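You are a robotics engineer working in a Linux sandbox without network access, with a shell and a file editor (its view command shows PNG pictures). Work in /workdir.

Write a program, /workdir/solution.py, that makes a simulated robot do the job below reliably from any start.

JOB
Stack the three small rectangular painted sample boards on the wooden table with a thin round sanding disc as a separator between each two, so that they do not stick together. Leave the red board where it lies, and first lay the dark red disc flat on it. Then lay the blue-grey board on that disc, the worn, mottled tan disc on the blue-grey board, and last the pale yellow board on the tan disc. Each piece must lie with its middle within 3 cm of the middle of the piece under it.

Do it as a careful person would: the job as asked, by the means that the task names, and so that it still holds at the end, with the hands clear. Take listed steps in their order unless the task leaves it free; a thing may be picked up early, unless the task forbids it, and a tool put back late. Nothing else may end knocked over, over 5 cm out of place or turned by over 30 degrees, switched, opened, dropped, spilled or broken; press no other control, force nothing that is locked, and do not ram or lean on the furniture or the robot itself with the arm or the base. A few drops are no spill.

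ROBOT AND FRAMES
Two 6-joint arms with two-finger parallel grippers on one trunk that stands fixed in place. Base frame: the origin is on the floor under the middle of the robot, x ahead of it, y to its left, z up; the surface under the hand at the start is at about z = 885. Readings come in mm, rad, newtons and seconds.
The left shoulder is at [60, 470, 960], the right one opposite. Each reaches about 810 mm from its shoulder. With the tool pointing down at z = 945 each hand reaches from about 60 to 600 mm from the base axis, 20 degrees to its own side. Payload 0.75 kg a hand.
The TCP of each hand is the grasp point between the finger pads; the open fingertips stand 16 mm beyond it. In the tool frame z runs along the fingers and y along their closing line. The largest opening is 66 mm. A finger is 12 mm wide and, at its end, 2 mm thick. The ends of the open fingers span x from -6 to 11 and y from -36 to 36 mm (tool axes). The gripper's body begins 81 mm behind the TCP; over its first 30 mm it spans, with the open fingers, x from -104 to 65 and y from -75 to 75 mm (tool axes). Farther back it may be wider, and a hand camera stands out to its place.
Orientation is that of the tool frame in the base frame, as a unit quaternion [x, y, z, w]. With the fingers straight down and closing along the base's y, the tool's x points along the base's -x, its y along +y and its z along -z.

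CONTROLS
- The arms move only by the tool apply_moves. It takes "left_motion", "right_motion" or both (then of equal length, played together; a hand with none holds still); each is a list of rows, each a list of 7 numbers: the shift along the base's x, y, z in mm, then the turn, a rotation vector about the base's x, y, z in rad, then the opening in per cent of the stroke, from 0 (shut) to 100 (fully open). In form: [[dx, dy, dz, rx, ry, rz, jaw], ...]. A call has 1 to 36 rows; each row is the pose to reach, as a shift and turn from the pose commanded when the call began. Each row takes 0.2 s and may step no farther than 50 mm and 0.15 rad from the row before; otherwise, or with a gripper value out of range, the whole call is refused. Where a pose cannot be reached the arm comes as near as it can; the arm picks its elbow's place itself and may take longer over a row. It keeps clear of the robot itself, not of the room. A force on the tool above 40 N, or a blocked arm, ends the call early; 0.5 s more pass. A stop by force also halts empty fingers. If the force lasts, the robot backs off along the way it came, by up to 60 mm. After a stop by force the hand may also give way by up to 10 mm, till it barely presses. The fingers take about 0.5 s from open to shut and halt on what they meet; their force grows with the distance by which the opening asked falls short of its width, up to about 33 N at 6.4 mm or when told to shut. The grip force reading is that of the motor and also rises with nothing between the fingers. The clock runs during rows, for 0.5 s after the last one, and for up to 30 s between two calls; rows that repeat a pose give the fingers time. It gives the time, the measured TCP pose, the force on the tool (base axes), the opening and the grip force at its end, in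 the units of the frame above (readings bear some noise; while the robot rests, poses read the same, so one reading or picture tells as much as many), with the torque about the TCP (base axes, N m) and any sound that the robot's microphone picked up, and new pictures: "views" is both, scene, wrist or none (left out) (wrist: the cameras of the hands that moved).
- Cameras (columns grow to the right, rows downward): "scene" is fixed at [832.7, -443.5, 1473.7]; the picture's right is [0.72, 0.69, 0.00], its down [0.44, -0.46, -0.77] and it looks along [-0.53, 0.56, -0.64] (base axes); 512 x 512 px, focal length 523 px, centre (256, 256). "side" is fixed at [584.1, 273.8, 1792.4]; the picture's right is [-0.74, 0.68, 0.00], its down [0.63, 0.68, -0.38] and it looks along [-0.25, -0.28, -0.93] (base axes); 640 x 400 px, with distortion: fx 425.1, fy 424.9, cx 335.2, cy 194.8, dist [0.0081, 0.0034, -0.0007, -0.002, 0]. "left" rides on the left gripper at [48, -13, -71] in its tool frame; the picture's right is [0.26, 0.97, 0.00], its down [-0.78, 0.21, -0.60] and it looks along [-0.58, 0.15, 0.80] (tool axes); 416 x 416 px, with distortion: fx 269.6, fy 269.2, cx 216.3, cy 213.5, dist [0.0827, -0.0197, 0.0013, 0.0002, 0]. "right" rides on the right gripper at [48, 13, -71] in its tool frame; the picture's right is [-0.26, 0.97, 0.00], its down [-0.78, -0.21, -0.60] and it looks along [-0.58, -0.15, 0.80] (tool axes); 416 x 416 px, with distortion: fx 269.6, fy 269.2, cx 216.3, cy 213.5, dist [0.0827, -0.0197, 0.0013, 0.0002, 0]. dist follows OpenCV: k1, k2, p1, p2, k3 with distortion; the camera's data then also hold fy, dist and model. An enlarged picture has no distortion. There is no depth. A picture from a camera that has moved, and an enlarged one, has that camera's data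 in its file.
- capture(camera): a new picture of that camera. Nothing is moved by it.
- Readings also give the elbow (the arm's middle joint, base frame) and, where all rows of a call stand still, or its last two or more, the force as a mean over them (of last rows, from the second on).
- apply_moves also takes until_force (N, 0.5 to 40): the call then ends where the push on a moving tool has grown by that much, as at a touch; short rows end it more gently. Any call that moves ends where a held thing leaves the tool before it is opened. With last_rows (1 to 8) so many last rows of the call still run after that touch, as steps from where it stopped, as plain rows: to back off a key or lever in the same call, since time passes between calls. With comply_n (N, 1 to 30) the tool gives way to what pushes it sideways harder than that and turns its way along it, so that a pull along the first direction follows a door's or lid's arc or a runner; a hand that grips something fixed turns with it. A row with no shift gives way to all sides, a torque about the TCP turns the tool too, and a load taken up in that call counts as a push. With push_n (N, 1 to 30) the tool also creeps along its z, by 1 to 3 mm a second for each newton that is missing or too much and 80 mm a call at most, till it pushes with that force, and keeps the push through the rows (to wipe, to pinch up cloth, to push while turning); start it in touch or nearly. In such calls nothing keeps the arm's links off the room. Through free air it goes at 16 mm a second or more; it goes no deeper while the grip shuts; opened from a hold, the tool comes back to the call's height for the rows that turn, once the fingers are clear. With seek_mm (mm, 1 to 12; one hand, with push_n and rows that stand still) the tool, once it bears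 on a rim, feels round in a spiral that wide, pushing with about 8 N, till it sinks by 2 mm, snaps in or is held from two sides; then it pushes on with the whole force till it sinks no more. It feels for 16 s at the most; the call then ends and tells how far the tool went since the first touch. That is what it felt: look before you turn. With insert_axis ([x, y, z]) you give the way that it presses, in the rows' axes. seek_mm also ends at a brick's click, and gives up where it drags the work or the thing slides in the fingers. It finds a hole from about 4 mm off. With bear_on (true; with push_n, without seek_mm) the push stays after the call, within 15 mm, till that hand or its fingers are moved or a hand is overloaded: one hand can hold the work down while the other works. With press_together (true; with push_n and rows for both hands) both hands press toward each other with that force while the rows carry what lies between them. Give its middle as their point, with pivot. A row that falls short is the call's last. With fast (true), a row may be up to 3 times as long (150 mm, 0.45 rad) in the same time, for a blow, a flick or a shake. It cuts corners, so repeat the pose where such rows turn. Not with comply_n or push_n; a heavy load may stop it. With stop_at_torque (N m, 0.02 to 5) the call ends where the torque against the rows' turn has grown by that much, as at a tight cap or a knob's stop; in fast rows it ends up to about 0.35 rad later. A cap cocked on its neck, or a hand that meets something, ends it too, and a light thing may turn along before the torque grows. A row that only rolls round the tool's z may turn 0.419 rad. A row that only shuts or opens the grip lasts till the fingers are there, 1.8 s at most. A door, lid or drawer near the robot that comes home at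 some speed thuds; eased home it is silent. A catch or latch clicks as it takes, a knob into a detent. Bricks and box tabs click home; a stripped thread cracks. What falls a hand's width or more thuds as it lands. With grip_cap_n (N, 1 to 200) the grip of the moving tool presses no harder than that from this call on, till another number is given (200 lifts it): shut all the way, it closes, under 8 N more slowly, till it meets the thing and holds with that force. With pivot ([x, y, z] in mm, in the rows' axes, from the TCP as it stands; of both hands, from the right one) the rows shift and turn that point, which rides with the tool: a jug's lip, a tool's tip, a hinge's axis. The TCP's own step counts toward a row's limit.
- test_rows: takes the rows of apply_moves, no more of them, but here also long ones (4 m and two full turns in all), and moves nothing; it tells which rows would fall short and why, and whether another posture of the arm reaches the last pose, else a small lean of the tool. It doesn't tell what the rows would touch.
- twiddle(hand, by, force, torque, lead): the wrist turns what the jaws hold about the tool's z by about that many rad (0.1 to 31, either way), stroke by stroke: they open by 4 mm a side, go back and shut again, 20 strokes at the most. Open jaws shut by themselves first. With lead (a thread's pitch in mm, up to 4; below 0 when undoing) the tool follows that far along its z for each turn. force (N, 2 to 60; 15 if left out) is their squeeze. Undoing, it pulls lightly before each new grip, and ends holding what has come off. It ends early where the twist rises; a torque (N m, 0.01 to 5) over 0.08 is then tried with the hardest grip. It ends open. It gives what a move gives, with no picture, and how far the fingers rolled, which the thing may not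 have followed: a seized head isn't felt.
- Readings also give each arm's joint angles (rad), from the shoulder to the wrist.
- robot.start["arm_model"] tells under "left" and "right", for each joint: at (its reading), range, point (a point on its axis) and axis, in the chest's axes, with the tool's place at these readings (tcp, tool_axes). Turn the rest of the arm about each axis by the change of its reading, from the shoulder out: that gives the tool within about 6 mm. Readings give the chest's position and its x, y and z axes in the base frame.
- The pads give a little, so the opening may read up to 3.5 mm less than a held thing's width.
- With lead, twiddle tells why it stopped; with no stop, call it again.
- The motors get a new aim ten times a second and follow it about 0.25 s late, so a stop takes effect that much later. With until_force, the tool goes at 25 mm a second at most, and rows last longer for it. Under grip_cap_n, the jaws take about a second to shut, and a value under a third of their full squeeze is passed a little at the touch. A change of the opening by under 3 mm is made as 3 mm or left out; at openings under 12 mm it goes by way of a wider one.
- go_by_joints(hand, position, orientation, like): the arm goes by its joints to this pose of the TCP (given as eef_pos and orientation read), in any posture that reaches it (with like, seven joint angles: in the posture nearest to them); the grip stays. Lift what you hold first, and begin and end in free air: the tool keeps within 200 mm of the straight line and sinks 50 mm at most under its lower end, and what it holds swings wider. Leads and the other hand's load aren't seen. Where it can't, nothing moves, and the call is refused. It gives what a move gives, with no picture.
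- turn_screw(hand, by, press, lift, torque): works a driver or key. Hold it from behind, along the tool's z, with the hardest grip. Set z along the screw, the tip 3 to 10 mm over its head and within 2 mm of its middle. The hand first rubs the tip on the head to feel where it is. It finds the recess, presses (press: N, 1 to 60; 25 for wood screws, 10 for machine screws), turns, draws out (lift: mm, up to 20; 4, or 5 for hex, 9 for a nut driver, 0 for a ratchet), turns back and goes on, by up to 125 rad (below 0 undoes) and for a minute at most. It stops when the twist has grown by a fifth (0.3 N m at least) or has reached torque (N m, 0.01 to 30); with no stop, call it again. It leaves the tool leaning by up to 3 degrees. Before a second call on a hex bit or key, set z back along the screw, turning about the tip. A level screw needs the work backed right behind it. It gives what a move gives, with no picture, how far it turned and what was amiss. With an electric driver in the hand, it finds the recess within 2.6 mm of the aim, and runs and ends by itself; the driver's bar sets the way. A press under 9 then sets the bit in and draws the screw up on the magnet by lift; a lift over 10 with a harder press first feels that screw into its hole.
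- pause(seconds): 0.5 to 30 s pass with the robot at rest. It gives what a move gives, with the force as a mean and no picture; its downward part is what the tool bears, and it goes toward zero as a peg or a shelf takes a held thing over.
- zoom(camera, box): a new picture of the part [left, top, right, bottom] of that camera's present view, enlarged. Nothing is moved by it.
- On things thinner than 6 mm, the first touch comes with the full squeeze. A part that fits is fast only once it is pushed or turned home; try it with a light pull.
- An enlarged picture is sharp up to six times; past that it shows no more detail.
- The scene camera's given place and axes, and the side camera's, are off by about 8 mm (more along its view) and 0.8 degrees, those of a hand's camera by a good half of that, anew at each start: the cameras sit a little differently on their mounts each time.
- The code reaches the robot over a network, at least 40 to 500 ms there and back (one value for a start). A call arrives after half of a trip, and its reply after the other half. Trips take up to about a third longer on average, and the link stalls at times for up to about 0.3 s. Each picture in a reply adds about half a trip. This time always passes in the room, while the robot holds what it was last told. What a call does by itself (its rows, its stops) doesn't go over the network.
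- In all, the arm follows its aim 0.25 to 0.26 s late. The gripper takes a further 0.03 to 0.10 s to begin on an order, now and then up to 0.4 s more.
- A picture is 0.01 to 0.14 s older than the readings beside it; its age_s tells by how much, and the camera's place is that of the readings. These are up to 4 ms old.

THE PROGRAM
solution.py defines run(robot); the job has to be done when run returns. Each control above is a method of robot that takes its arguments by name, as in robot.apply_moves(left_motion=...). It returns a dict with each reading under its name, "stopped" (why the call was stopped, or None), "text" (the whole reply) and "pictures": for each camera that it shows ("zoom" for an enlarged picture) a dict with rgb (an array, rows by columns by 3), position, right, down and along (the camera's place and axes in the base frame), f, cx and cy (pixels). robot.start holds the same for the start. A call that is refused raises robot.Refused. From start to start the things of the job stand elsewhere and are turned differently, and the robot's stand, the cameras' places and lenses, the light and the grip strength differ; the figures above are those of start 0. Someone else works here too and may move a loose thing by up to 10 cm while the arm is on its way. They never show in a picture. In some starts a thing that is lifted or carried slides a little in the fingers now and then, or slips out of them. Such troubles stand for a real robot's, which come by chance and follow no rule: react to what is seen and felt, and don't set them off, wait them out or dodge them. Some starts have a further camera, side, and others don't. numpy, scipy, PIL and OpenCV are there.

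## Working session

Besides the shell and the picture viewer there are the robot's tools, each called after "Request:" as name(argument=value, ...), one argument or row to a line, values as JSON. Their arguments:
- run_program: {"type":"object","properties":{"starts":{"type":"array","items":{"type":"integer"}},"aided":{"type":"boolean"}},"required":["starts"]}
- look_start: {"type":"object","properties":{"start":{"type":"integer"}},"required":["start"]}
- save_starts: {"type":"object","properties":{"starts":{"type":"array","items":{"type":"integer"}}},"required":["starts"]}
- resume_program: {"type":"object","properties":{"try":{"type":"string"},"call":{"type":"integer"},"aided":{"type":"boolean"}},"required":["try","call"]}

Start 0 reads:
clock: 0.0
left_eef_pos: [319.7, 152.9, 1042.6]
left_orientation: [0.001, 1.0, 0.004, -0.003]
left_wrist_force: [-2.0, 0.5, -1.3]
left_torque: [-0.03, -0.05, -0.02]
left_width: 66.1
left_finger_force: 0.2
left_joint angles: [0.885, 0.18, 0.0, 1.398, 0.0, 1.574, 0.883]
left_elbow: [131.0, 383.1, 1245.0]
right_eef_pos: [281.3, -72.8, 1087.3]
right_orientation: [-0.001, 1.0, -0.005, -0.003]
right_wrist_force: [0.1, 0.5, 0.1]
right_torque: [-0.06, 0.01, 0.01]
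right_width: 66.1
right_finger_force: 0.0
right_joint angles: [1.063, 0.374, 0.0, 0.965, 0.0, 1.815, 1.059]
right_elbow: [140.1, -326.1, 1218.1]
chest position: [0.2, 0.0, 960.0]
chest axes: [[1.0, 0.0004, 0.0], [-0.0004, 1.0, 0.0], [0.0, 0.0, 1.0]]
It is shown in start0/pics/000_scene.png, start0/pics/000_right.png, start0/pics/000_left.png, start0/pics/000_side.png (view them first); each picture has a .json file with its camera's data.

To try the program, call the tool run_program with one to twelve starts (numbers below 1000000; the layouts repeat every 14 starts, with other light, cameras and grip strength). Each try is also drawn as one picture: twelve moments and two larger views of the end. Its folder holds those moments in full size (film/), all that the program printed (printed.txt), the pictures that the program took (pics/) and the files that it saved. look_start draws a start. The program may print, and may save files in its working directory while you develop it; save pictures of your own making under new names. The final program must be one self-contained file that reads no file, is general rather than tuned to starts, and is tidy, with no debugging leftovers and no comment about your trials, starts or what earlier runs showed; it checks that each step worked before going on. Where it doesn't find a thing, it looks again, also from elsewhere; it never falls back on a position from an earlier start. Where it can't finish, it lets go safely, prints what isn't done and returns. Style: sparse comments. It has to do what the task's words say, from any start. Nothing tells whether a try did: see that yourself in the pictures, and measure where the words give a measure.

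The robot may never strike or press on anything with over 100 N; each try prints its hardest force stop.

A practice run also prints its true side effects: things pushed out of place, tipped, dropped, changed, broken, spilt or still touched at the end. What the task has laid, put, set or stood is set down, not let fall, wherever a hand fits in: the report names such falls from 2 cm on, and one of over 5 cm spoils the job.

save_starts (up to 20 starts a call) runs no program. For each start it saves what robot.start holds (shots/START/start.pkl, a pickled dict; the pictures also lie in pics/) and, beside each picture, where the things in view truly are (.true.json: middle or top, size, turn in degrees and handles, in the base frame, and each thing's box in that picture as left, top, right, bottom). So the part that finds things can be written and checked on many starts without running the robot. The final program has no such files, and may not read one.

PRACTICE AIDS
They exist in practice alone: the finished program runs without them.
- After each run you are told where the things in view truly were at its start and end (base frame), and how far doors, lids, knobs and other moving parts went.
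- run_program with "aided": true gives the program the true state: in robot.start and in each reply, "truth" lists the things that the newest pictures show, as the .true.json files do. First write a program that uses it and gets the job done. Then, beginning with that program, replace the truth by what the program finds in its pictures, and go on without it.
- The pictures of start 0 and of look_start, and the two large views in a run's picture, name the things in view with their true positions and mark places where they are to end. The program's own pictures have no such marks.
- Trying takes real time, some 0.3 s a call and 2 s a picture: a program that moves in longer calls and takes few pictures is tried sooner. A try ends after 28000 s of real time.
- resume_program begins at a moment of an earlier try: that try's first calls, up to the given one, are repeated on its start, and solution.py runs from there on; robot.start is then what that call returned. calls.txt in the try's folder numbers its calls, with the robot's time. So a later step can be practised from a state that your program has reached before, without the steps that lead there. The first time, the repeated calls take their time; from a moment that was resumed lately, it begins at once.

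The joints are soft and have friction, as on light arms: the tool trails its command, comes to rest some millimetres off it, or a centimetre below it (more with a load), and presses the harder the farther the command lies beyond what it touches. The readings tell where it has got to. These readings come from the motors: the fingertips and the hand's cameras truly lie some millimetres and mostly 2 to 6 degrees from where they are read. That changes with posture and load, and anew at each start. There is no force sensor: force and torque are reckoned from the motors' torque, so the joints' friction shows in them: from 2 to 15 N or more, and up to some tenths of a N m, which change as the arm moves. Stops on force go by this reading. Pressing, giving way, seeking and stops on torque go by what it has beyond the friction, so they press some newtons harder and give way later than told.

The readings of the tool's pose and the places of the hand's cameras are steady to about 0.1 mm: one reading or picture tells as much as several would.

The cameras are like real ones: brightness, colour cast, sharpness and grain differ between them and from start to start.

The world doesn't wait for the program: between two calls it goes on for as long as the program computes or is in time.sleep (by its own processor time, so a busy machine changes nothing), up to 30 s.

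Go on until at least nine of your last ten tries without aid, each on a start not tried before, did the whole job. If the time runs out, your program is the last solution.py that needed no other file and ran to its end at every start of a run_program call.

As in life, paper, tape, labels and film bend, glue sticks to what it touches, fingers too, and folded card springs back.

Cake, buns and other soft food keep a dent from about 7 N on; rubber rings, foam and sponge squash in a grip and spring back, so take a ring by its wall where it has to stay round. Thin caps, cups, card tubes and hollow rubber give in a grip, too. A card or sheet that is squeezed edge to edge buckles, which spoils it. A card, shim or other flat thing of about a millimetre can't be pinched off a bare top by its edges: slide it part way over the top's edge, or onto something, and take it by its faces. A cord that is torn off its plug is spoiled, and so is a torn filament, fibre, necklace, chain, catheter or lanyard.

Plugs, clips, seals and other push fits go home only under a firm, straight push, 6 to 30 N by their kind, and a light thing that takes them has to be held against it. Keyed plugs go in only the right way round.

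```bash
cd /workdir; ls -laR . | head -60; cat start0/pics/*.json; nproc; python3 -V
```

```text
.:
total 16
drwxr-xr-x  4 agent agent 4096 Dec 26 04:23 .
drwxr-xr-x 22 root  root  4096 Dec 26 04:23 ..
drwxr-xr-x  2 agent agent 4096 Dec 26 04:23 pics
drwxr-xr-x  3 agent agent 4096 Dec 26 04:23 start0

./pics:
total 8
drwxr-xr-x 2 agent agent 4096 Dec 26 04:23 .
drwxr-xr-x 4 agent agent 4096 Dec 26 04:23 ..

./start0:
total 12
drwxr-xr-x 3 agent agent 4096 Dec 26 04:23 .
drwxr-xr-x 4 agent agent 4096 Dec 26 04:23 ..
drwxr-xr-x 2 agent agent 4096 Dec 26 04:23 pics

./start0/pics:
total 1208
drwxr-xr-x 2 agent agent   4096 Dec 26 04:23 .
drwxr-xr-x 3 agent agent   4096 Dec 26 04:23 ..
-rw-r--r-- 1 agent agent    272 Jan  1  1970 000_left.json
-rw-r--r-- 1 agent agent 221027 Jan  1  1970 000_left.png
-rw-r--r-- 1 agent agent    275 Jan  1  1970 000_right.json
-rw-r--r-- 1 agent agent 221865 Jan  1  1970 000_right.png
-rw-r--r-- 1 agent agent    193 Jan  1  1970 000_scene.json
-rw-r--r-- 1 agent agent 357918 Jan  1  1970 000_scene.png
-rw-r--r-- 1 agent agent    274 Jan  1  1970 000_side.json
-rw-r--r-- 1 agent agent 401866 Jan  1  1970 000_side.png
{"position": [271.4, 139.9, 1113.6], "right": [-0.2546, 0.967, 0.0102], "down": [0.7794, 0.1989, 0.5942], "along": [0.5725, 0.1593, -0.8043], "f": 269.6, "cx": 216.3, "cy": 213.5, "fy": 269.2, "dist": [0.0827, -0.0197, 0.0013, 0.0002, 0], "model": "radial", "age_s": 0.05}{"position": [233.7, -60.2, 1159.1], "right": [0.2542, 0.9671, -0.0102], "down": [0.7791, -0.1986, 0.5947], "along": [0.5731, -0.159, -0.8039], "f": 269.6, "cx": 216.3, "cy": 213.5, "fy": 269.2, "dist": [0.0827, -0.0197, 0.0013, 0.0002, 0], "model": "radial", "age_s": 0.026}{"position": [832.7, -443.5, 1473.7], "right": [0.7209, 0.6931, 0.0], "down": [0.4422, -0.4599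, -0.77], "along": [-0.5337, 0.5551, -0.638], "f": 523.4, "cx": 256.0, "cy": 256.0, "age_s": 0.057}{"position": [584.1, 273.8, 1792.4], "right": [-0.7374, 0.6754, 0.0], "down": [0.6257, 0.6832, -0.3766], "along": [-0.2543, -0.2777, -0.9264], "f": 425.1, "cx": 335.2, "cy": 194.8, "fy": 424.9, "dist": [0.0081, 0.0034, -0.0007, -0.002, 0], "model": "radial", "age_s": 0.075}2
Python 3.13.15
```

View /workdir/start0/pics/000_scene.png

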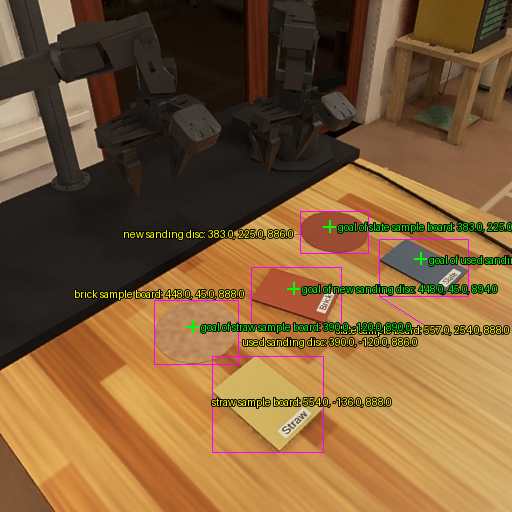

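View /workdir/start0/pics/000_right.png

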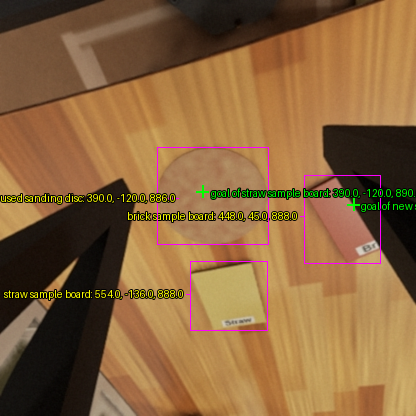

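View /workdir/start0/pics/000_left.png

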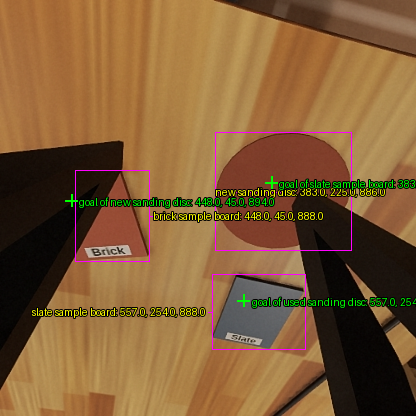

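View /workdir/start0/pics/000_side.png

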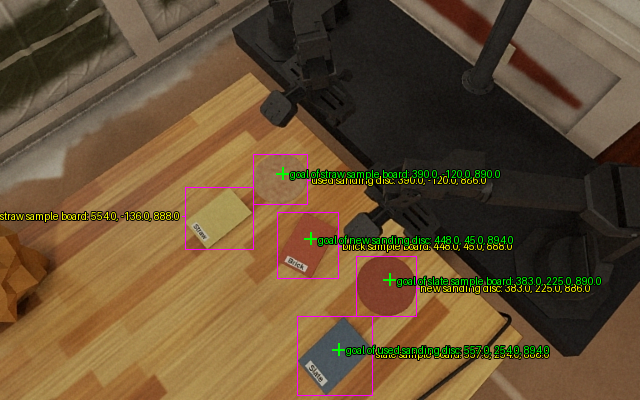

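Request:
save_starts(
  starts=[0,1,2,3,4,5,6,7,8,9,10,11,12,13],
)

```text
shots/0: start.pkl, pics/000_scene.true.json, pics/000_right.true.json, pics/000_left.true.json, pics/000_side.true.json
shots/1: start.pkl, pics/000_scene.true.json, pics/000_right.true.json, pics/000_left.true.json, pics/000_side.true.json
shots/2: start.pkl, pics/000_scene.true.json, pics/000_right.true.json, pics/000_left.true.json, pics/000_side.true.json
shots/3: start.pkl, pics/000_scene.true.json, pics/000_right.true.json, pics/000_left.true.json, pics/000_side.true.json
shots/4: start.pkl, pics/000_scene.true.json, pics/000_right.true.json, pics/000_left.true.json, pics/000_side.true.json
shots/5: start.pkl, pics/000_scene.true.json, pics/000_right.true.json, pics/000_left.true.json, pics/000_side.true.json
shots/6: start.pkl, pics/000_scene.true.json, pics/000_right.true.json, pics/000_left.true.json, pics/000_side.true.json
shots/7: start.pkl, pics/000_scene.true.json, pics/000_right.true.json, pics/000_left.true.json, pics/000_side.true.json
shots/8: start.pkl, pics/000_scene.true.json, pics/000_right.true.json, pics/000_left.true.json, pics/000_side.true.json
shots/9: start.pkl, pics/000_scene.true.json, pics/000_right.true.json, pics/000_left.true.json, pics/000_side.true.json
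shots/10: start.pkl, pics/000_scene.true.json, pics/000_right.true.json, pics/000_left.true.json, pics/000_side.true.json
shots/11: start.pkl, pics/000_scene.true.json, pics/000_right.true.json, pics/000_left.true.json, pics/000_side.true.json
shots/12: start.pkl, pics/000_scene.true.json, pics/000_right.true.json, pics/000_left.true.json, pics/000_side.true.json
shots/13: start.pkl, pics/000_scene.true.json, pics/000_right.true.json, pics/000_left.true.json, pics/000_side.true.json
```

```bash
cd /workdir; ls shots/0 shots/0/pics; cat shots/0/pics/000_scene.true.json; echo; python3 -c "
import pickle,numpy as np
d=pickle.load(open('shots/0/start.pkl','rb'))
for k,v in d.items():
    if k=='pictures':
        for c,p in v.items(): print(c,{a:(b.shape if a=='rgb' else b) for a,b in p.items()})
    else: print(k,':',v)
"
```

```text
shots/0:
pics
start.pkl

shots/0/pics:
000_left.json
000_left.png
000_left.true.json
000_right.json
000_right.png
000_right.true.json
000_scene.json
000_scene.png
000_scene.true.json
000_side.json
000_side.png
000_side.true.json
{"time_s": 0.0, "things": [{"name": "new sanding disc", "centre": [383.0, 225.0, 886.0], "size": [128.0, 128.0, 2.0], "yaw": 127.0, "tilt": 0, "foot_top_z": [885.0, 887.0], "box": [300, 211, 368, 253]}, {"name": "brick sample board", "centre": [448.0, 45.0, 888.0], "size": [85.0, 125.0, 6.0], "yaw": 110.0, "tilt": 0, "foot_top_z": [885.0, 891.0], "box": [251, 267, 341, 324]}, {"name": "slate sample board", "centre": [557.0, 254.0, 888.0], "size": [85.0, 125.0, 6.0], "yaw": 90.0, "tilt": 0, "foot_top_z": [885.0, 891.0], "box": [379, 239, 468, 296]}, {"name": "used sanding disc", "centre": [390.0, -120.0, 886.0], "size": [128.0, 128.0, 2.0], "yaw": 90.0, "tilt": 0, "foot_top_z": [885.0, 887.0], "box": [154, 300, 238, 364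]}, {"name": "straw sample board", "centre": [554.0, -136.0, 888.0], "size": [85.0, 125.0, 6.0], "yaw": 90.0, "tilt": 0, "foot_top_z": [885.0, 891.0], "box": [212, 356, 323, 452]}]}
stopped : None
text : clock: 0.0
left_eef_pos: [319.7, 152.9, 1042.6]
left_orientation: [0.001, 1.0, 0.004, -0.003]
left_wrist_force: [-2.0, 0.5, -1.3]
left_torque: [-0.03, -0.05, -0.02]
left_width: 66.1
left_finger_force: 0.2
left_joint angles: [0.885, 0.18, 0.0, 1.398, 0.0, 1.574, 0.883]
left_elbow: [131.0, 383.1, 1245.0]
right_eef_pos: [281.3, -72.8, 1087.3]
right_orientation: [-0.001, 1.0, -0.005, -0.003]
right_wrist_force: [0.1, 0.5, 0.1]
right_torque: [-0.06, 0.01, 0.01]
right_width: 66.1
right_finger_force: 0.0
right_joint angles: [1.063, 0.374, 0.0, 0.965, 0.0, 1.815, 1.059]
right_elbow: [140.1, -326.1, 1218.1]
chest position: [0.2, 0.0, 960.0]
chest axes: [[1.0, 0.0004, 0.0], [-0.0004, 1.0, 0.0], [0.0, 0.0, 1.0]]
clock : 0.0
left_eef_pos : [319.7, 152.9, 1042.6]
left_orientation : [0.001, 1.0, 0.004, -0.003]
left_wrist_force : [-2.0, 0.5, -1.3]
left_torque : [-0.03, -0.05, -0.02]
left_width : 66.1
left_finger_force : 0.2
left_joint angles : [0.885, 0.18, 0.0, 1.398, 0.0, 1.574, 0.883]
left_elbow : [131.0, 383.1, 1245.0]
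right_eef_pos : [281.3, -72.8, 1087.3]
right_orientation : [-0.001, 1.0, -0.005, -0.003]
right_wrist_force : [0.1, 0.5, 0.1]
right_torque : [-0.06, 0.01, 0.01]
right_width : 66.1
right_finger_force : 0.0
right_joint angles : [1.063, 0.374, 0.0, 0.965, 0.0, 1.815, 1.059]
right_elbow : [140.1, -326.1, 1218.1]
chest position : [0.2, 0.0, 960.0]
chest axes : [[1.0, 0.0004, 0.0], [-0.0004, 1.0, 0.0], [0.0, 0.0, 1.0]]
scene {'position': array([ 832.7, -443.5, 1473.7]), 'right': array([0.7209, 0.6931, 0.    ]), 'down': array([ 0.4422, -0.4599, -0.77  ]), 'along': array([-0.5337,  0.5551, -0.638 ]), 'f': 523.4, 'cx': 256.0, 'cy': 256.0, 'age_s': 0.057, 'rgb': (512, 512, 3)}
right {'position': array([ 233.7,  -60.2, 1159.1]), 'right': array([ 0.2542,  0.9671, -0.0102]), 'down': array([ 0.7791, -0.1986,  0.5947]), 'along': array([ 0.5731, -0.159 , -0.8039]), 'f': 269.6, 'cx': 216.3, 'cy': 213.5, 'fy': 269.2, 'dist': array([ 0.0827, -0.0197,  0.0013,  0.0002,  0.    ]), 'model': 'radial', 'age_s': 0.026, 'rgb': (416, 416, 3)}
left {'position': array([ 271.4,  139.9, 1113.6]), 'right': array([-0.2546,  0.967 ,  0.0102]), 'down': array([0.7794, 0.1989, 0.5942]), 'along': array([ 0.5725,  0.1593, -0.8043]), 'f': 269.6, 'cx': 216.3, 'cy': 213.5, 'fy': 269.2, 'dist': array([ 0.0827, -0.0197,  0.0013,  0.0002,  0.    ]), 'model': 'radial', 'age_s': 0.05, 'rgb': (416, 416, 3)}
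side {'position': array([ 584.1,  273.8, 1792.4]), 'right': array([-0.7374,  0.6754,  0.    ]), 'down': array([ 0.6257,  0.6832, -0.3766]), 'along': array([-0.2543, -0.2777, -0.9264]), 'f': 425.1, 'cx': 335.2, 'cy': 194.8, 'fy': 424.9, 'dist': array([ 0.0081,  0.0034, -0.0007, -0.002 ,  0.    ]), 'model': 'radial', 'age_s': 0.075, 'rgb': (400, 640, 3)}
arm_model : {'left': {'at': [0.88523, 0.17994, 0.0, 1.39783, 0.0, 1.57516, 0.88296], 'range': [[-3.05433, 3.05433], [-1.81514, 1.22173], [0.0, 0.0], [0.03491, 3.10669], [-3.05433, 3.05433], [-1.8326, 2.19911], [-3.05433, 3.05433]], 'point': [[60.0, 470.0, -48.1], [60.0, 470.0, 0.0], [60.0, 470.0, 0.0], [131.1, 383.1, 284.5], [257.7, 228.3, 283.1], [321.0, 150.9, 282.5], [320.3, 151.8, 177.7]], 'axis': [[0.0, 0.0, -1.0], [0.774, 0.6332, 0.0], [0.0, 0.0, 0.0], [0.774, 0.6332, 0.0], [-0.6332, 0.774, 0.0069], [0.774, 0.6332, -0.0001], [0.0071, -0.0086, 0.9999]], 'slides': [False, False, False, False, False, False, False], 'tcp': [319.7, 152.6, 82.7], 'tool_axes': [[-1.0, 0.0014, 0.0063], [0.0014, 1.0, 0.0086], [-0.0063, 0.0086, -0.9999]]}, 'right': {'at': [1.06238, 0.37333, 0.0, 0.96464, 0.0007, 1.81532, 1.05994], 'range': [[-3.05433, 3.05433], [-1.81514, 1.22173], [0.0, 0.0], [0.03491, 3.10669], [-3.05433, 3.05433], [-1.8326, 2.19911], [-3.05433, 3.05433]], 'point': [[60.0, -470.0, -48.0], [60.0, -470.0, 0.0], [60.0, -470.0, 0.0], [140.3, -326.0, 257.6], [235.0, -156.0, 303.8], [282.4, -71.0, 326.8], [281.7, -72.0, 222.1]], 'axis': [[0.0, 0.0, 1.0], [-0.8735, 0.4868, 0.0], [0.0, 0.0, 0.0], [-0.8735, 0.4868, 0.0], [0.4737, 0.8499, 0.2308], [-0.8736, 0.4867, 0.0008], [-0.0064, -0.0099, -0.9999]], 'slides': [False, False, False, False, False, False, False], 'tcp': [281.2, -73.0, 127.1], 'tool_axes': [[-1.0, -0.0017, 0.0056], [-0.0018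, 1.0, -0.0099], [-0.0056, -0.0099, -0.9999]]}}
```

```bash
cd /workdir; python3 -c "
import pickle,numpy as np,json,glob
for s in range(14):
    d=pickle.load(open(f'shots/{s}/start.pkl','rb'))
    print('==',s,list(d['pictures']),d['left_eef_pos'],d['right_eef_pos'],d['chest position'] if 'chest position' in d else '')
    T={}
    for f in glob.glob(f'shots/{s}/pics/*.true.json'):
        j=json.load(open(f))
        for t in (j if isinstance(j,list) else j['things']):
            T[t['name']]=t
    for n,t in sorted(T.items()): print('  ',{k:v for k,v in t.items() if k!='box'})
"
```

```text
== 0 ['scene', 'right', 'left', 'side'] [319.7, 152.9, 1042.6] [281.3, -72.8, 1087.3] [0.2, 0.0, 960.0]
   {'name': 'brick sample board', 'centre': [448.0, 45.0, 888.0], 'size': [85.0, 125.0, 6.0], 'yaw': 110.0, 'tilt': 0, 'foot_top_z': [885.0, 891.0]}
   {'name': 'new sanding disc', 'centre': [383.0, 225.0, 886.0], 'size': [128.0, 128.0, 2.0], 'yaw': 127.0, 'tilt': 0, 'foot_top_z': [885.0, 887.0]}
   {'name': 'slate sample board', 'centre': [557.0, 254.0, 888.0], 'size': [85.0, 125.0, 6.0], 'yaw': 90.0, 'tilt': 0, 'foot_top_z': [885.0, 891.0]}
   {'name': 'straw sample board', 'centre': [554.0, -136.0, 888.0], 'size': [85.0, 125.0, 6.0], 'yaw': 90.0, 'tilt': 0, 'foot_top_z': [885.0, 891.0]}
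   {'name': 'used sanding disc', 'centre': [390.0, -120.0, 886.0], 'size': [128.0, 128.0, 2.0], 'yaw': 90.0, 'tilt': 0, 'foot_top_z': [885.0, 887.0]}
== 1 ['scene', 'right', 'left', 'side'] [269.3, 108.3, 1089.8] [338.3, -103.0, 1041.2] [0.0, 0.0, 960.2]
   {'name': 'brick sample board', 'centre': [489.0, 42.0, 888.0], 'size': [85.0, 125.0, 6.0], 'yaw': 62.0, 'tilt': 0, 'foot_top_z': [885.0, 891.0]}
   {'name': 'new sanding disc', 'centre': [425.0, 206.0, 886.0], 'size': [128.0, 128.0, 2.0], 'yaw': -76.0, 'tilt': 0, 'foot_top_z': [885.0, 887.0]}
   {'name': 'slate sample board', 'centre': [625.0, 167.0, 888.0], 'size': [85.0, 125.0, 6.0], 'yaw': 90.0, 'tilt': 0, 'foot_top_z': [885.0, 891.0]}
   {'name': 'straw sample board', 'centre': [599.0, -175.0, 888.0], 'size': [85.0, 125.0, 6.0], 'yaw': 90.0, 'tilt': 0, 'foot_top_z': [885.0, 891.0]}
   {'name': 'used sanding disc', 'centre': [440.0, -120.0, 886.0], 'size': [128.0, 128.0, 2.0], 'yaw': 90.0, 'tilt': 0, 'foot_top_z': [885.0, 887.0]}
== 2 ['scene', 'right', 'left', 'side'] [343.2, 239.4, 1079.3] [334.0, -116.9, 1041.4] [0.0, 0.1, 960.1]
   {'name': 'brick sample board', 'centre': [426.0, 36.0, 888.0], 'size': [85.0, 125.0, 6.0], 'yaw': 105.0, 'tilt': 0, 'foot_top_z': [885.0, 891.0]}
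   {'name': 'new sanding disc', 'centre': [392.0, 242.0, 886.0], 'size': [128.0, 128.0, 2.0], 'yaw': -133.0, 'tilt': 0, 'foot_top_z': [885.0, 887.0]}
   {'name': 'slate sample board', 'centre': [572.0, 242.0, 888.0], 'size': [85.0, 125.0, 6.0], 'yaw': 90.0, 'tilt': 0, 'foot_top_z': [885.0, 891.0]}
   {'name': 'straw sample board', 'centre': [528.0, -91.0, 888.0], 'size': [85.0, 125.0, 6.0], 'yaw': 90.0, 'tilt': 0, 'foot_top_z': [885.0, 891.0]}
   {'name': 'used sanding disc', 'centre': [390.0, -120.0, 886.0], 'size': [128.0, 128.0, 2.0], 'yaw': 90.0, 'tilt': 0, 'foot_top_z': [885.0, 887.0]}
== 3 ['scene', 'right', 'left', 'side'] [327.4, 135.5, 1041.7] [297.2, -193.3, 1100.8] [-0.1, 0.1, 960.0]
   {'name': 'brick sample board', 'centre': [428.0, -22.0, 888.0], 'size': [85.0, 125.0, 6.0], 'yaw': 73.0, 'tilt': 0, 'foot_top_z': [885.0, 891.0]}
   {'name': 'new sanding disc', 'centre': [383.0, 120.0, 886.0], 'size': [128.0, 128.0, 2.0], 'yaw': 96.0, 'tilt': 0, 'foot_top_z': [885.0, 887.0]}
   {'name': 'slate sample board', 'centre': [574.0, 112.0, 888.0], 'size': [85.0, 125.0, 6.0], 'yaw': 90.0, 'tilt': 0, 'foot_top_z': [885.0, 891.0]}
   {'name': 'straw sample board', 'centre': [517.0, -202.0, 888.0], 'size': [85.0, 125.0, 6.0], 'yaw': 90.0, 'tilt': 0, 'foot_top_z': [885.0, 891.0]}
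   {'name': 'used sanding disc', 'centre': [390.0, -220.0, 886.0], 'size': [128.0, 128.0, 2.0], 'yaw': 90.0, 'tilt': 0, 'foot_top_z': [885.0, 887.0]}
== 4 ['scene', 'right', 'left', 'side'] [269.9, 106.5, 1096.6] [322.4, -146.5, 1042.4] [0.2, 0.2, 960.0]
   {'name': 'brick sample board', 'centre': [413.0, 47.0, 888.0], 'size': [85.0, 125.0, 6.0], 'yaw': 16.0, 'tilt': 0, 'foot_top_z': [885.0, 891.0]}
   {'name': 'new sanding disc', 'centre': [390.0, 220.0, 886.0], 'size': [128.0, 128.0, 2.0], 'yaw': 90.0, 'tilt': 0, 'foot_top_z': [885.0, 887.0]}
   {'name': 'slate sample board', 'centre': [535.0, 195.0, 888.0], 'size': [85.0, 125.0, 6.0], 'yaw': 90.0, 'tilt': 0, 'foot_top_z': [885.0, 891.0]}
   {'name': 'straw sample board', 'centre': [562.0, -178.0, 888.0], 'size': [85.0, 125.0, 6.0], 'yaw': 90.0, 'tilt': 0, 'foot_top_z': [885.0, 891.0]}
   {'name': 'used sanding disc', 'centre': [390.0, -120.0, 886.0], 'size': [128.0, 128.0, 2.0], 'yaw': 90.0, 'tilt': 0, 'foot_top_z': [885.0, 887.0]}
== 5 ['scene', 'right', 'left', 'side'] [317.7, 157.9, 1042.4] [264.0, -120.9, 1074.4] [-0.0, -0.1, 960.0]
   {'name': 'brick sample board', 'centre': [488.0, 37.0, 888.0], 'size': [85.0, 125.0, 6.0], 'yaw': 75.0, 'tilt': 0, 'foot_top_z': [885.0, 891.0]}
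   {'name': 'new sanding disc', 'centre': [459.0, 181.0, 886.0], 'size': [128.0, 128.0, 2.0], 'yaw': 176.0, 'tilt': 0, 'foot_top_z': [885.0, 887.0]}
   {'name': 'slate sample board', 'centre': [619.0, 180.0, 888.0], 'size': [85.0, 125.0, 6.0], 'yaw': 90.0, 'tilt': 0, 'foot_top_z': [885.0, 891.0]}
   {'name': 'straw sample board', 'centre': [568.0, -150.0, 888.0], 'size': [85.0, 125.0, 6.0], 'yaw': 90.0, 'tilt': 0, 'foot_top_z': [885.0, 891.0]}
   {'name': 'used sanding disc', 'centre': [440.0, -120.0, 886.0], 'size': [128.0, 128.0, 2.0], 'yaw': 90.0, 'tilt': 0, 'foot_top_z': [885.0, 887.0]}
== 6 ['scene', 'right', 'left', 'side'] [365.6, 204.1, 1041.9] [266.6, -114.2, 1087.6] [0.0, 0.1, 959.8]
   {'name': 'brick sample board', 'centre': [484.0, 69.0, 888.0], 'size': [85.0, 125.0, 6.0], 'yaw': 103.0, 'tilt': 0, 'foot_top_z': [885.0, 891.0]}
   {'name': 'new sanding disc', 'centre': [445.0, 236.0, 886.0], 'size': [128.0, 128.0, 2.0], 'yaw': -121.0, 'tilt': 0, 'foot_top_z': [885.0, 887.0]}
   {'name': 'slate sample board', 'centre': [603.0, 208.0, 888.0], 'size': [85.0, 125.0, 6.0], 'yaw': 90.0, 'tilt': 0, 'foot_top_z': [885.0, 891.0]}
   {'name': 'straw sample board', 'centre': [595.0, -184.0, 888.0], 'size': [85.0, 125.0, 6.0], 'yaw': 90.0, 'tilt': 0, 'foot_top_z': [885.0, 891.0]}
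   {'name': 'used sanding disc', 'centre': [440.0, -120.0, 886.0], 'size': [128.0, 128.0, 2.0], 'yaw': 90.0, 'tilt': 0, 'foot_top_z': [885.0, 887.0]}
== 7 ['scene', 'right', 'left', 'side'] [286.0, 209.0, 1117.0] [340.3, -98.8, 1041.0] [0.1, -0.2, 960.2]
   {'name': 'brick sample board', 'centre': [439.0, 50.0, 888.0], 'size': [85.0, 125.0, 6.0], 'yaw': -75.0, 'tilt': 0, 'foot_top_z': [885.0, 891.0]}
   {'name': 'new sanding disc', 'centre': [382.0, 261.0, 886.0], 'size': [128.0, 128.0, 2.0], 'yaw': -171.0, 'tilt': 0, 'foot_top_z': [885.0, 887.0]}
   {'name': 'slate sample board', 'centre': [562.0, 259.0, 888.0], 'size': [85.0, 125.0, 6.0], 'yaw': 90.0, 'tilt': 0, 'foot_top_z': [885.0, 891.0]}
   {'name': 'straw sample board', 'centre': [521.0, -71.0, 888.0], 'size': [85.0, 125.0, 6.0], 'yaw': 90.0, 'tilt': 0, 'foot_top_z': [885.0, 891.0]}
   {'name': 'used sanding disc', 'centre': [390.0, -120.0, 886.0], 'size': [128.0, 128.0, 2.0], 'yaw': 90.0, 'tilt': 0, 'foot_top_z': [885.0, 887.0]}
== 8 ['scene', 'right', 'left', 'side'] [321.7, 148.7, 1041.7] [333.5, -117.0, 1041.1] [0.1, -0.1, 959.9]
   {'name': 'brick sample board', 'centre': [447.0, 43.0, 888.0], 'size': [85.0, 125.0, 6.0], 'yaw': -10.0, 'tilt': 0, 'foot_top_z': [885.0, 891.0]}
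   {'name': 'new sanding disc', 'centre': [412.0, 225.0, 886.0], 'size': [128.0, 128.0, 2.0], 'yaw': 83.0, 'tilt': 0, 'foot_top_z': [885.0, 887.0]}
   {'name': 'slate sample board', 'centre': [574.0, 234.0, 888.0], 'size': [85.0, 125.0, 6.0], 'yaw': 90.0, 'tilt': 0, 'foot_top_z': [885.0, 891.0]}
   {'name': 'straw sample board', 'centre': [543.0, -92.0, 888.0], 'size': [85.0, 125.0, 6.0], 'yaw': 90.0, 'tilt': 0, 'foot_top_z': [885.0, 891.0]}
   {'name': 'used sanding disc', 'centre': [390.0, -120.0, 886.0], 'size': [128.0, 128.0, 2.0], 'yaw': 90.0, 'tilt': 0, 'foot_top_z': [885.0, 887.0]}
== 9 ['scene', 'right', 'left', 'side'] [330.7, 126.8, 1041.6] [316.9, -158.7, 1042.3] [0.1, 0.1, 959.8]
   {'name': 'brick sample board', 'centre': [485.0, 34.0, 888.0], 'size': [85.0, 125.0, 6.0], 'yaw': -104.0, 'tilt': 0, 'foot_top_z': [885.0, 891.0]}
   {'name': 'new sanding disc', 'centre': [446.0, 183.0, 886.0], 'size': [128.0, 128.0, 2.0], 'yaw': -27.0, 'tilt': 0, 'foot_top_z': [885.0, 887.0]}
   {'name': 'slate sample board', 'centre': [630.0, 149.0, 888.0], 'size': [85.0, 125.0, 6.0], 'yaw': 90.0, 'tilt': 0, 'foot_top_z': [885.0, 891.0]}
   {'name': 'straw sample board', 'centre': [574.0, -194.0, 888.0], 'size': [85.0, 125.0, 6.0], 'yaw': 90.0, 'tilt': 0, 'foot_top_z': [885.0, 891.0]}
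   {'name': 'used sanding disc', 'centre': [440.0, -170.0, 886.0], 'size': [128.0, 128.0, 2.0], 'yaw': 90.0, 'tilt': 0, 'foot_top_z': [885.0, 887.0]}
== 10 ['scene', 'right', 'left', 'side'] [300.8, 187.5, 1123.2] [285.3, -51.9, 1041.0] [-0.1, -0.1, 960.0]
   {'name': 'brick sample board', 'centre': [415.0, 81.0, 888.0], 'size': [85.0, 125.0, 6.0], 'yaw': -160.0, 'tilt': 0, 'foot_top_z': [885.0, 891.0]}
   {'name': 'new sanding disc', 'centre': [380.0, 327.0, 886.0], 'size': [128.0, 128.0, 2.0], 'yaw': -104.0, 'tilt': 0, 'foot_top_z': [885.0, 887.0]}
   {'name': 'slate sample board', 'centre': [533.0, 290.0, 888.0], 'size': [85.0, 125.0, 6.0], 'yaw': 90.0, 'tilt': 0, 'foot_top_z': [885.0, 891.0]}
   {'name': 'straw sample board', 'centre': [540.0, -115.0, 888.0], 'size': [85.0, 125.0, 6.0], 'yaw': 90.0, 'tilt': 0, 'foot_top_z': [885.0, 891.0]}
   {'name': 'used sanding disc', 'centre': [390.0, -70.0, 886.0], 'size': [128.0, 128.0, 2.0], 'yaw': 90.0, 'tilt': 0, 'foot_top_z': [885.0, 887.0]}
== 11 ['scene', 'right', 'left', 'side'] [336.8, 111.2, 1042.0] [322.3, -147.0, 1042.9] [-0.1, 0.1, 960.1]
   {'name': 'brick sample board', 'centre': [431.0, -59.0, 888.0], 'size': [85.0, 125.0, 6.0], 'yaw': 40.0, 'tilt': 0, 'foot_top_z': [885.0, 891.0]}
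   {'name': 'new sanding disc', 'centre': [390.0, 111.0, 886.0], 'size': [128.0, 128.0, 2.0], 'yaw': 76.0, 'tilt': 0, 'foot_top_z': [885.0, 887.0]}
   {'name': 'slate sample board', 'centre': [553.0, 130.0, 888.0], 'size': [85.0, 125.0, 6.0], 'yaw': 90.0, 'tilt': 0, 'foot_top_z': [885.0, 891.0]}
   {'name': 'straw sample board', 'centre': [576.0, -250.0, 888.0], 'size': [85.0, 125.0, 6.0], 'yaw': 90.0, 'tilt': 0, 'foot_top_z': [885.0, 891.0]}
   {'name': 'used sanding disc', 'centre': [390.0, -220.0, 886.0], 'size': [128.0, 128.0, 2.0], 'yaw': 90.0, 'tilt': 0, 'foot_top_z': [885.0, 887.0]}
== 12 ['scene', 'right', 'left', 'side'] [260.1, 128.8, 1091.1] [274.9, -92.6, 1073.7] [-0.1, -0.1, 960.0]
   {'name': 'brick sample board', 'centre': [429.0, 38.0, 888.0], 'size': [85.0, 125.0, 6.0], 'yaw': -81.0, 'tilt': 0, 'foot_top_z': [885.0, 891.0]}
   {'name': 'new sanding disc', 'centre': [406.0, 240.0, 886.0], 'size': [128.0, 128.0, 2.0], 'yaw': 97.0, 'tilt': 0, 'foot_top_z': [885.0, 887.0]}
   {'name': 'slate sample board', 'centre': [554.0, 212.0, 888.0], 'size': [85.0, 125.0, 6.0], 'yaw': 90.0, 'tilt': 0, 'foot_top_z': [885.0, 891.0]}
   {'name': 'straw sample board', 'centre': [574.0, -146.0, 888.0], 'size': [85.0, 125.0, 6.0], 'yaw': 90.0, 'tilt': 0, 'foot_top_z': [885.0, 891.0]}
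   {'name': 'used sanding disc', 'centre': [390.0, -120.0, 886.0], 'size': [128.0, 128.0, 2.0], 'yaw': 90.0, 'tilt': 0, 'foot_top_z': [885.0, 887.0]}
== 13 ['scene', 'right', 'left', 'side'] [355.0, 345.5, 1106.9] [288.9, -21.9, 1040.6] [-0.2, 0.2, 959.9]
   {'name': 'brick sample board', 'centre': [420.0, 105.0, 888.0], 'size': [85.0, 125.0, 6.0], 'yaw': -102.0, 'tilt': 0, 'foot_top_z': [885.0, 891.0]}
   {'name': 'new sanding disc', 'centre': [369.0, 310.0, 886.0], 'size': [128.0, 128.0, 2.0], 'yaw': 15.0, 'tilt': 0, 'foot_top_z': [885.0, 887.0]}
   {'name': 'slate sample board', 'centre': [526.0, 343.0, 888.0], 'size': [85.0, 125.0, 6.0], 'yaw': 90.0, 'tilt': 0, 'foot_top_z': [885.0, 891.0]}
   {'name': 'straw sample board', 'centre': [530.0, -7.0, 888.0], 'size': [85.0, 125.0, 6.0], 'yaw': 90.0, 'tilt': 0, 'foot_top_z': [885.0, 891.0]}
   {'name': 'used sanding disc', 'centre': [390.0, -20.0, 886.0], 'size': [128.0, 128.0, 2.0], 'yaw': 90.0, 'tilt': 0, 'foot_top_z': [885.0, 887.0]}
```

```bash
cd /workdir; mkdir -p view; python3 -c "
import pickle,numpy as np,cv2
for cam in ['scene','side','left','right']:
    ims=[]
    for s in range(14):
        d=pickle.load(open(f'shots/{s}/start.pkl','rb'))
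        im=d['pictures'][cam]['rgb'][:,:,::-1].copy()
        im=cv2.resize(im,(480,int(480*im.shape[0]/im.shape[1])))
        cv2.putText(im,str(s),(5,20),0,0.7,(255,255,255),2)
        ims.append(im)
    h=max(i.shape[0] for i in ims)
    ims=[np.pad(i,((0,h-i.shape[0]),(0,0),(0,0))) for i in ims]
    ims+= [np.zeros_like(ims[0])]*2
    cv2.imwrite(f'view/all_{cam}.png',np.vstack([np.hstack(ims[i*4:i*4+4]) for i in range(4)]))
"
```

```text
(no output)
```

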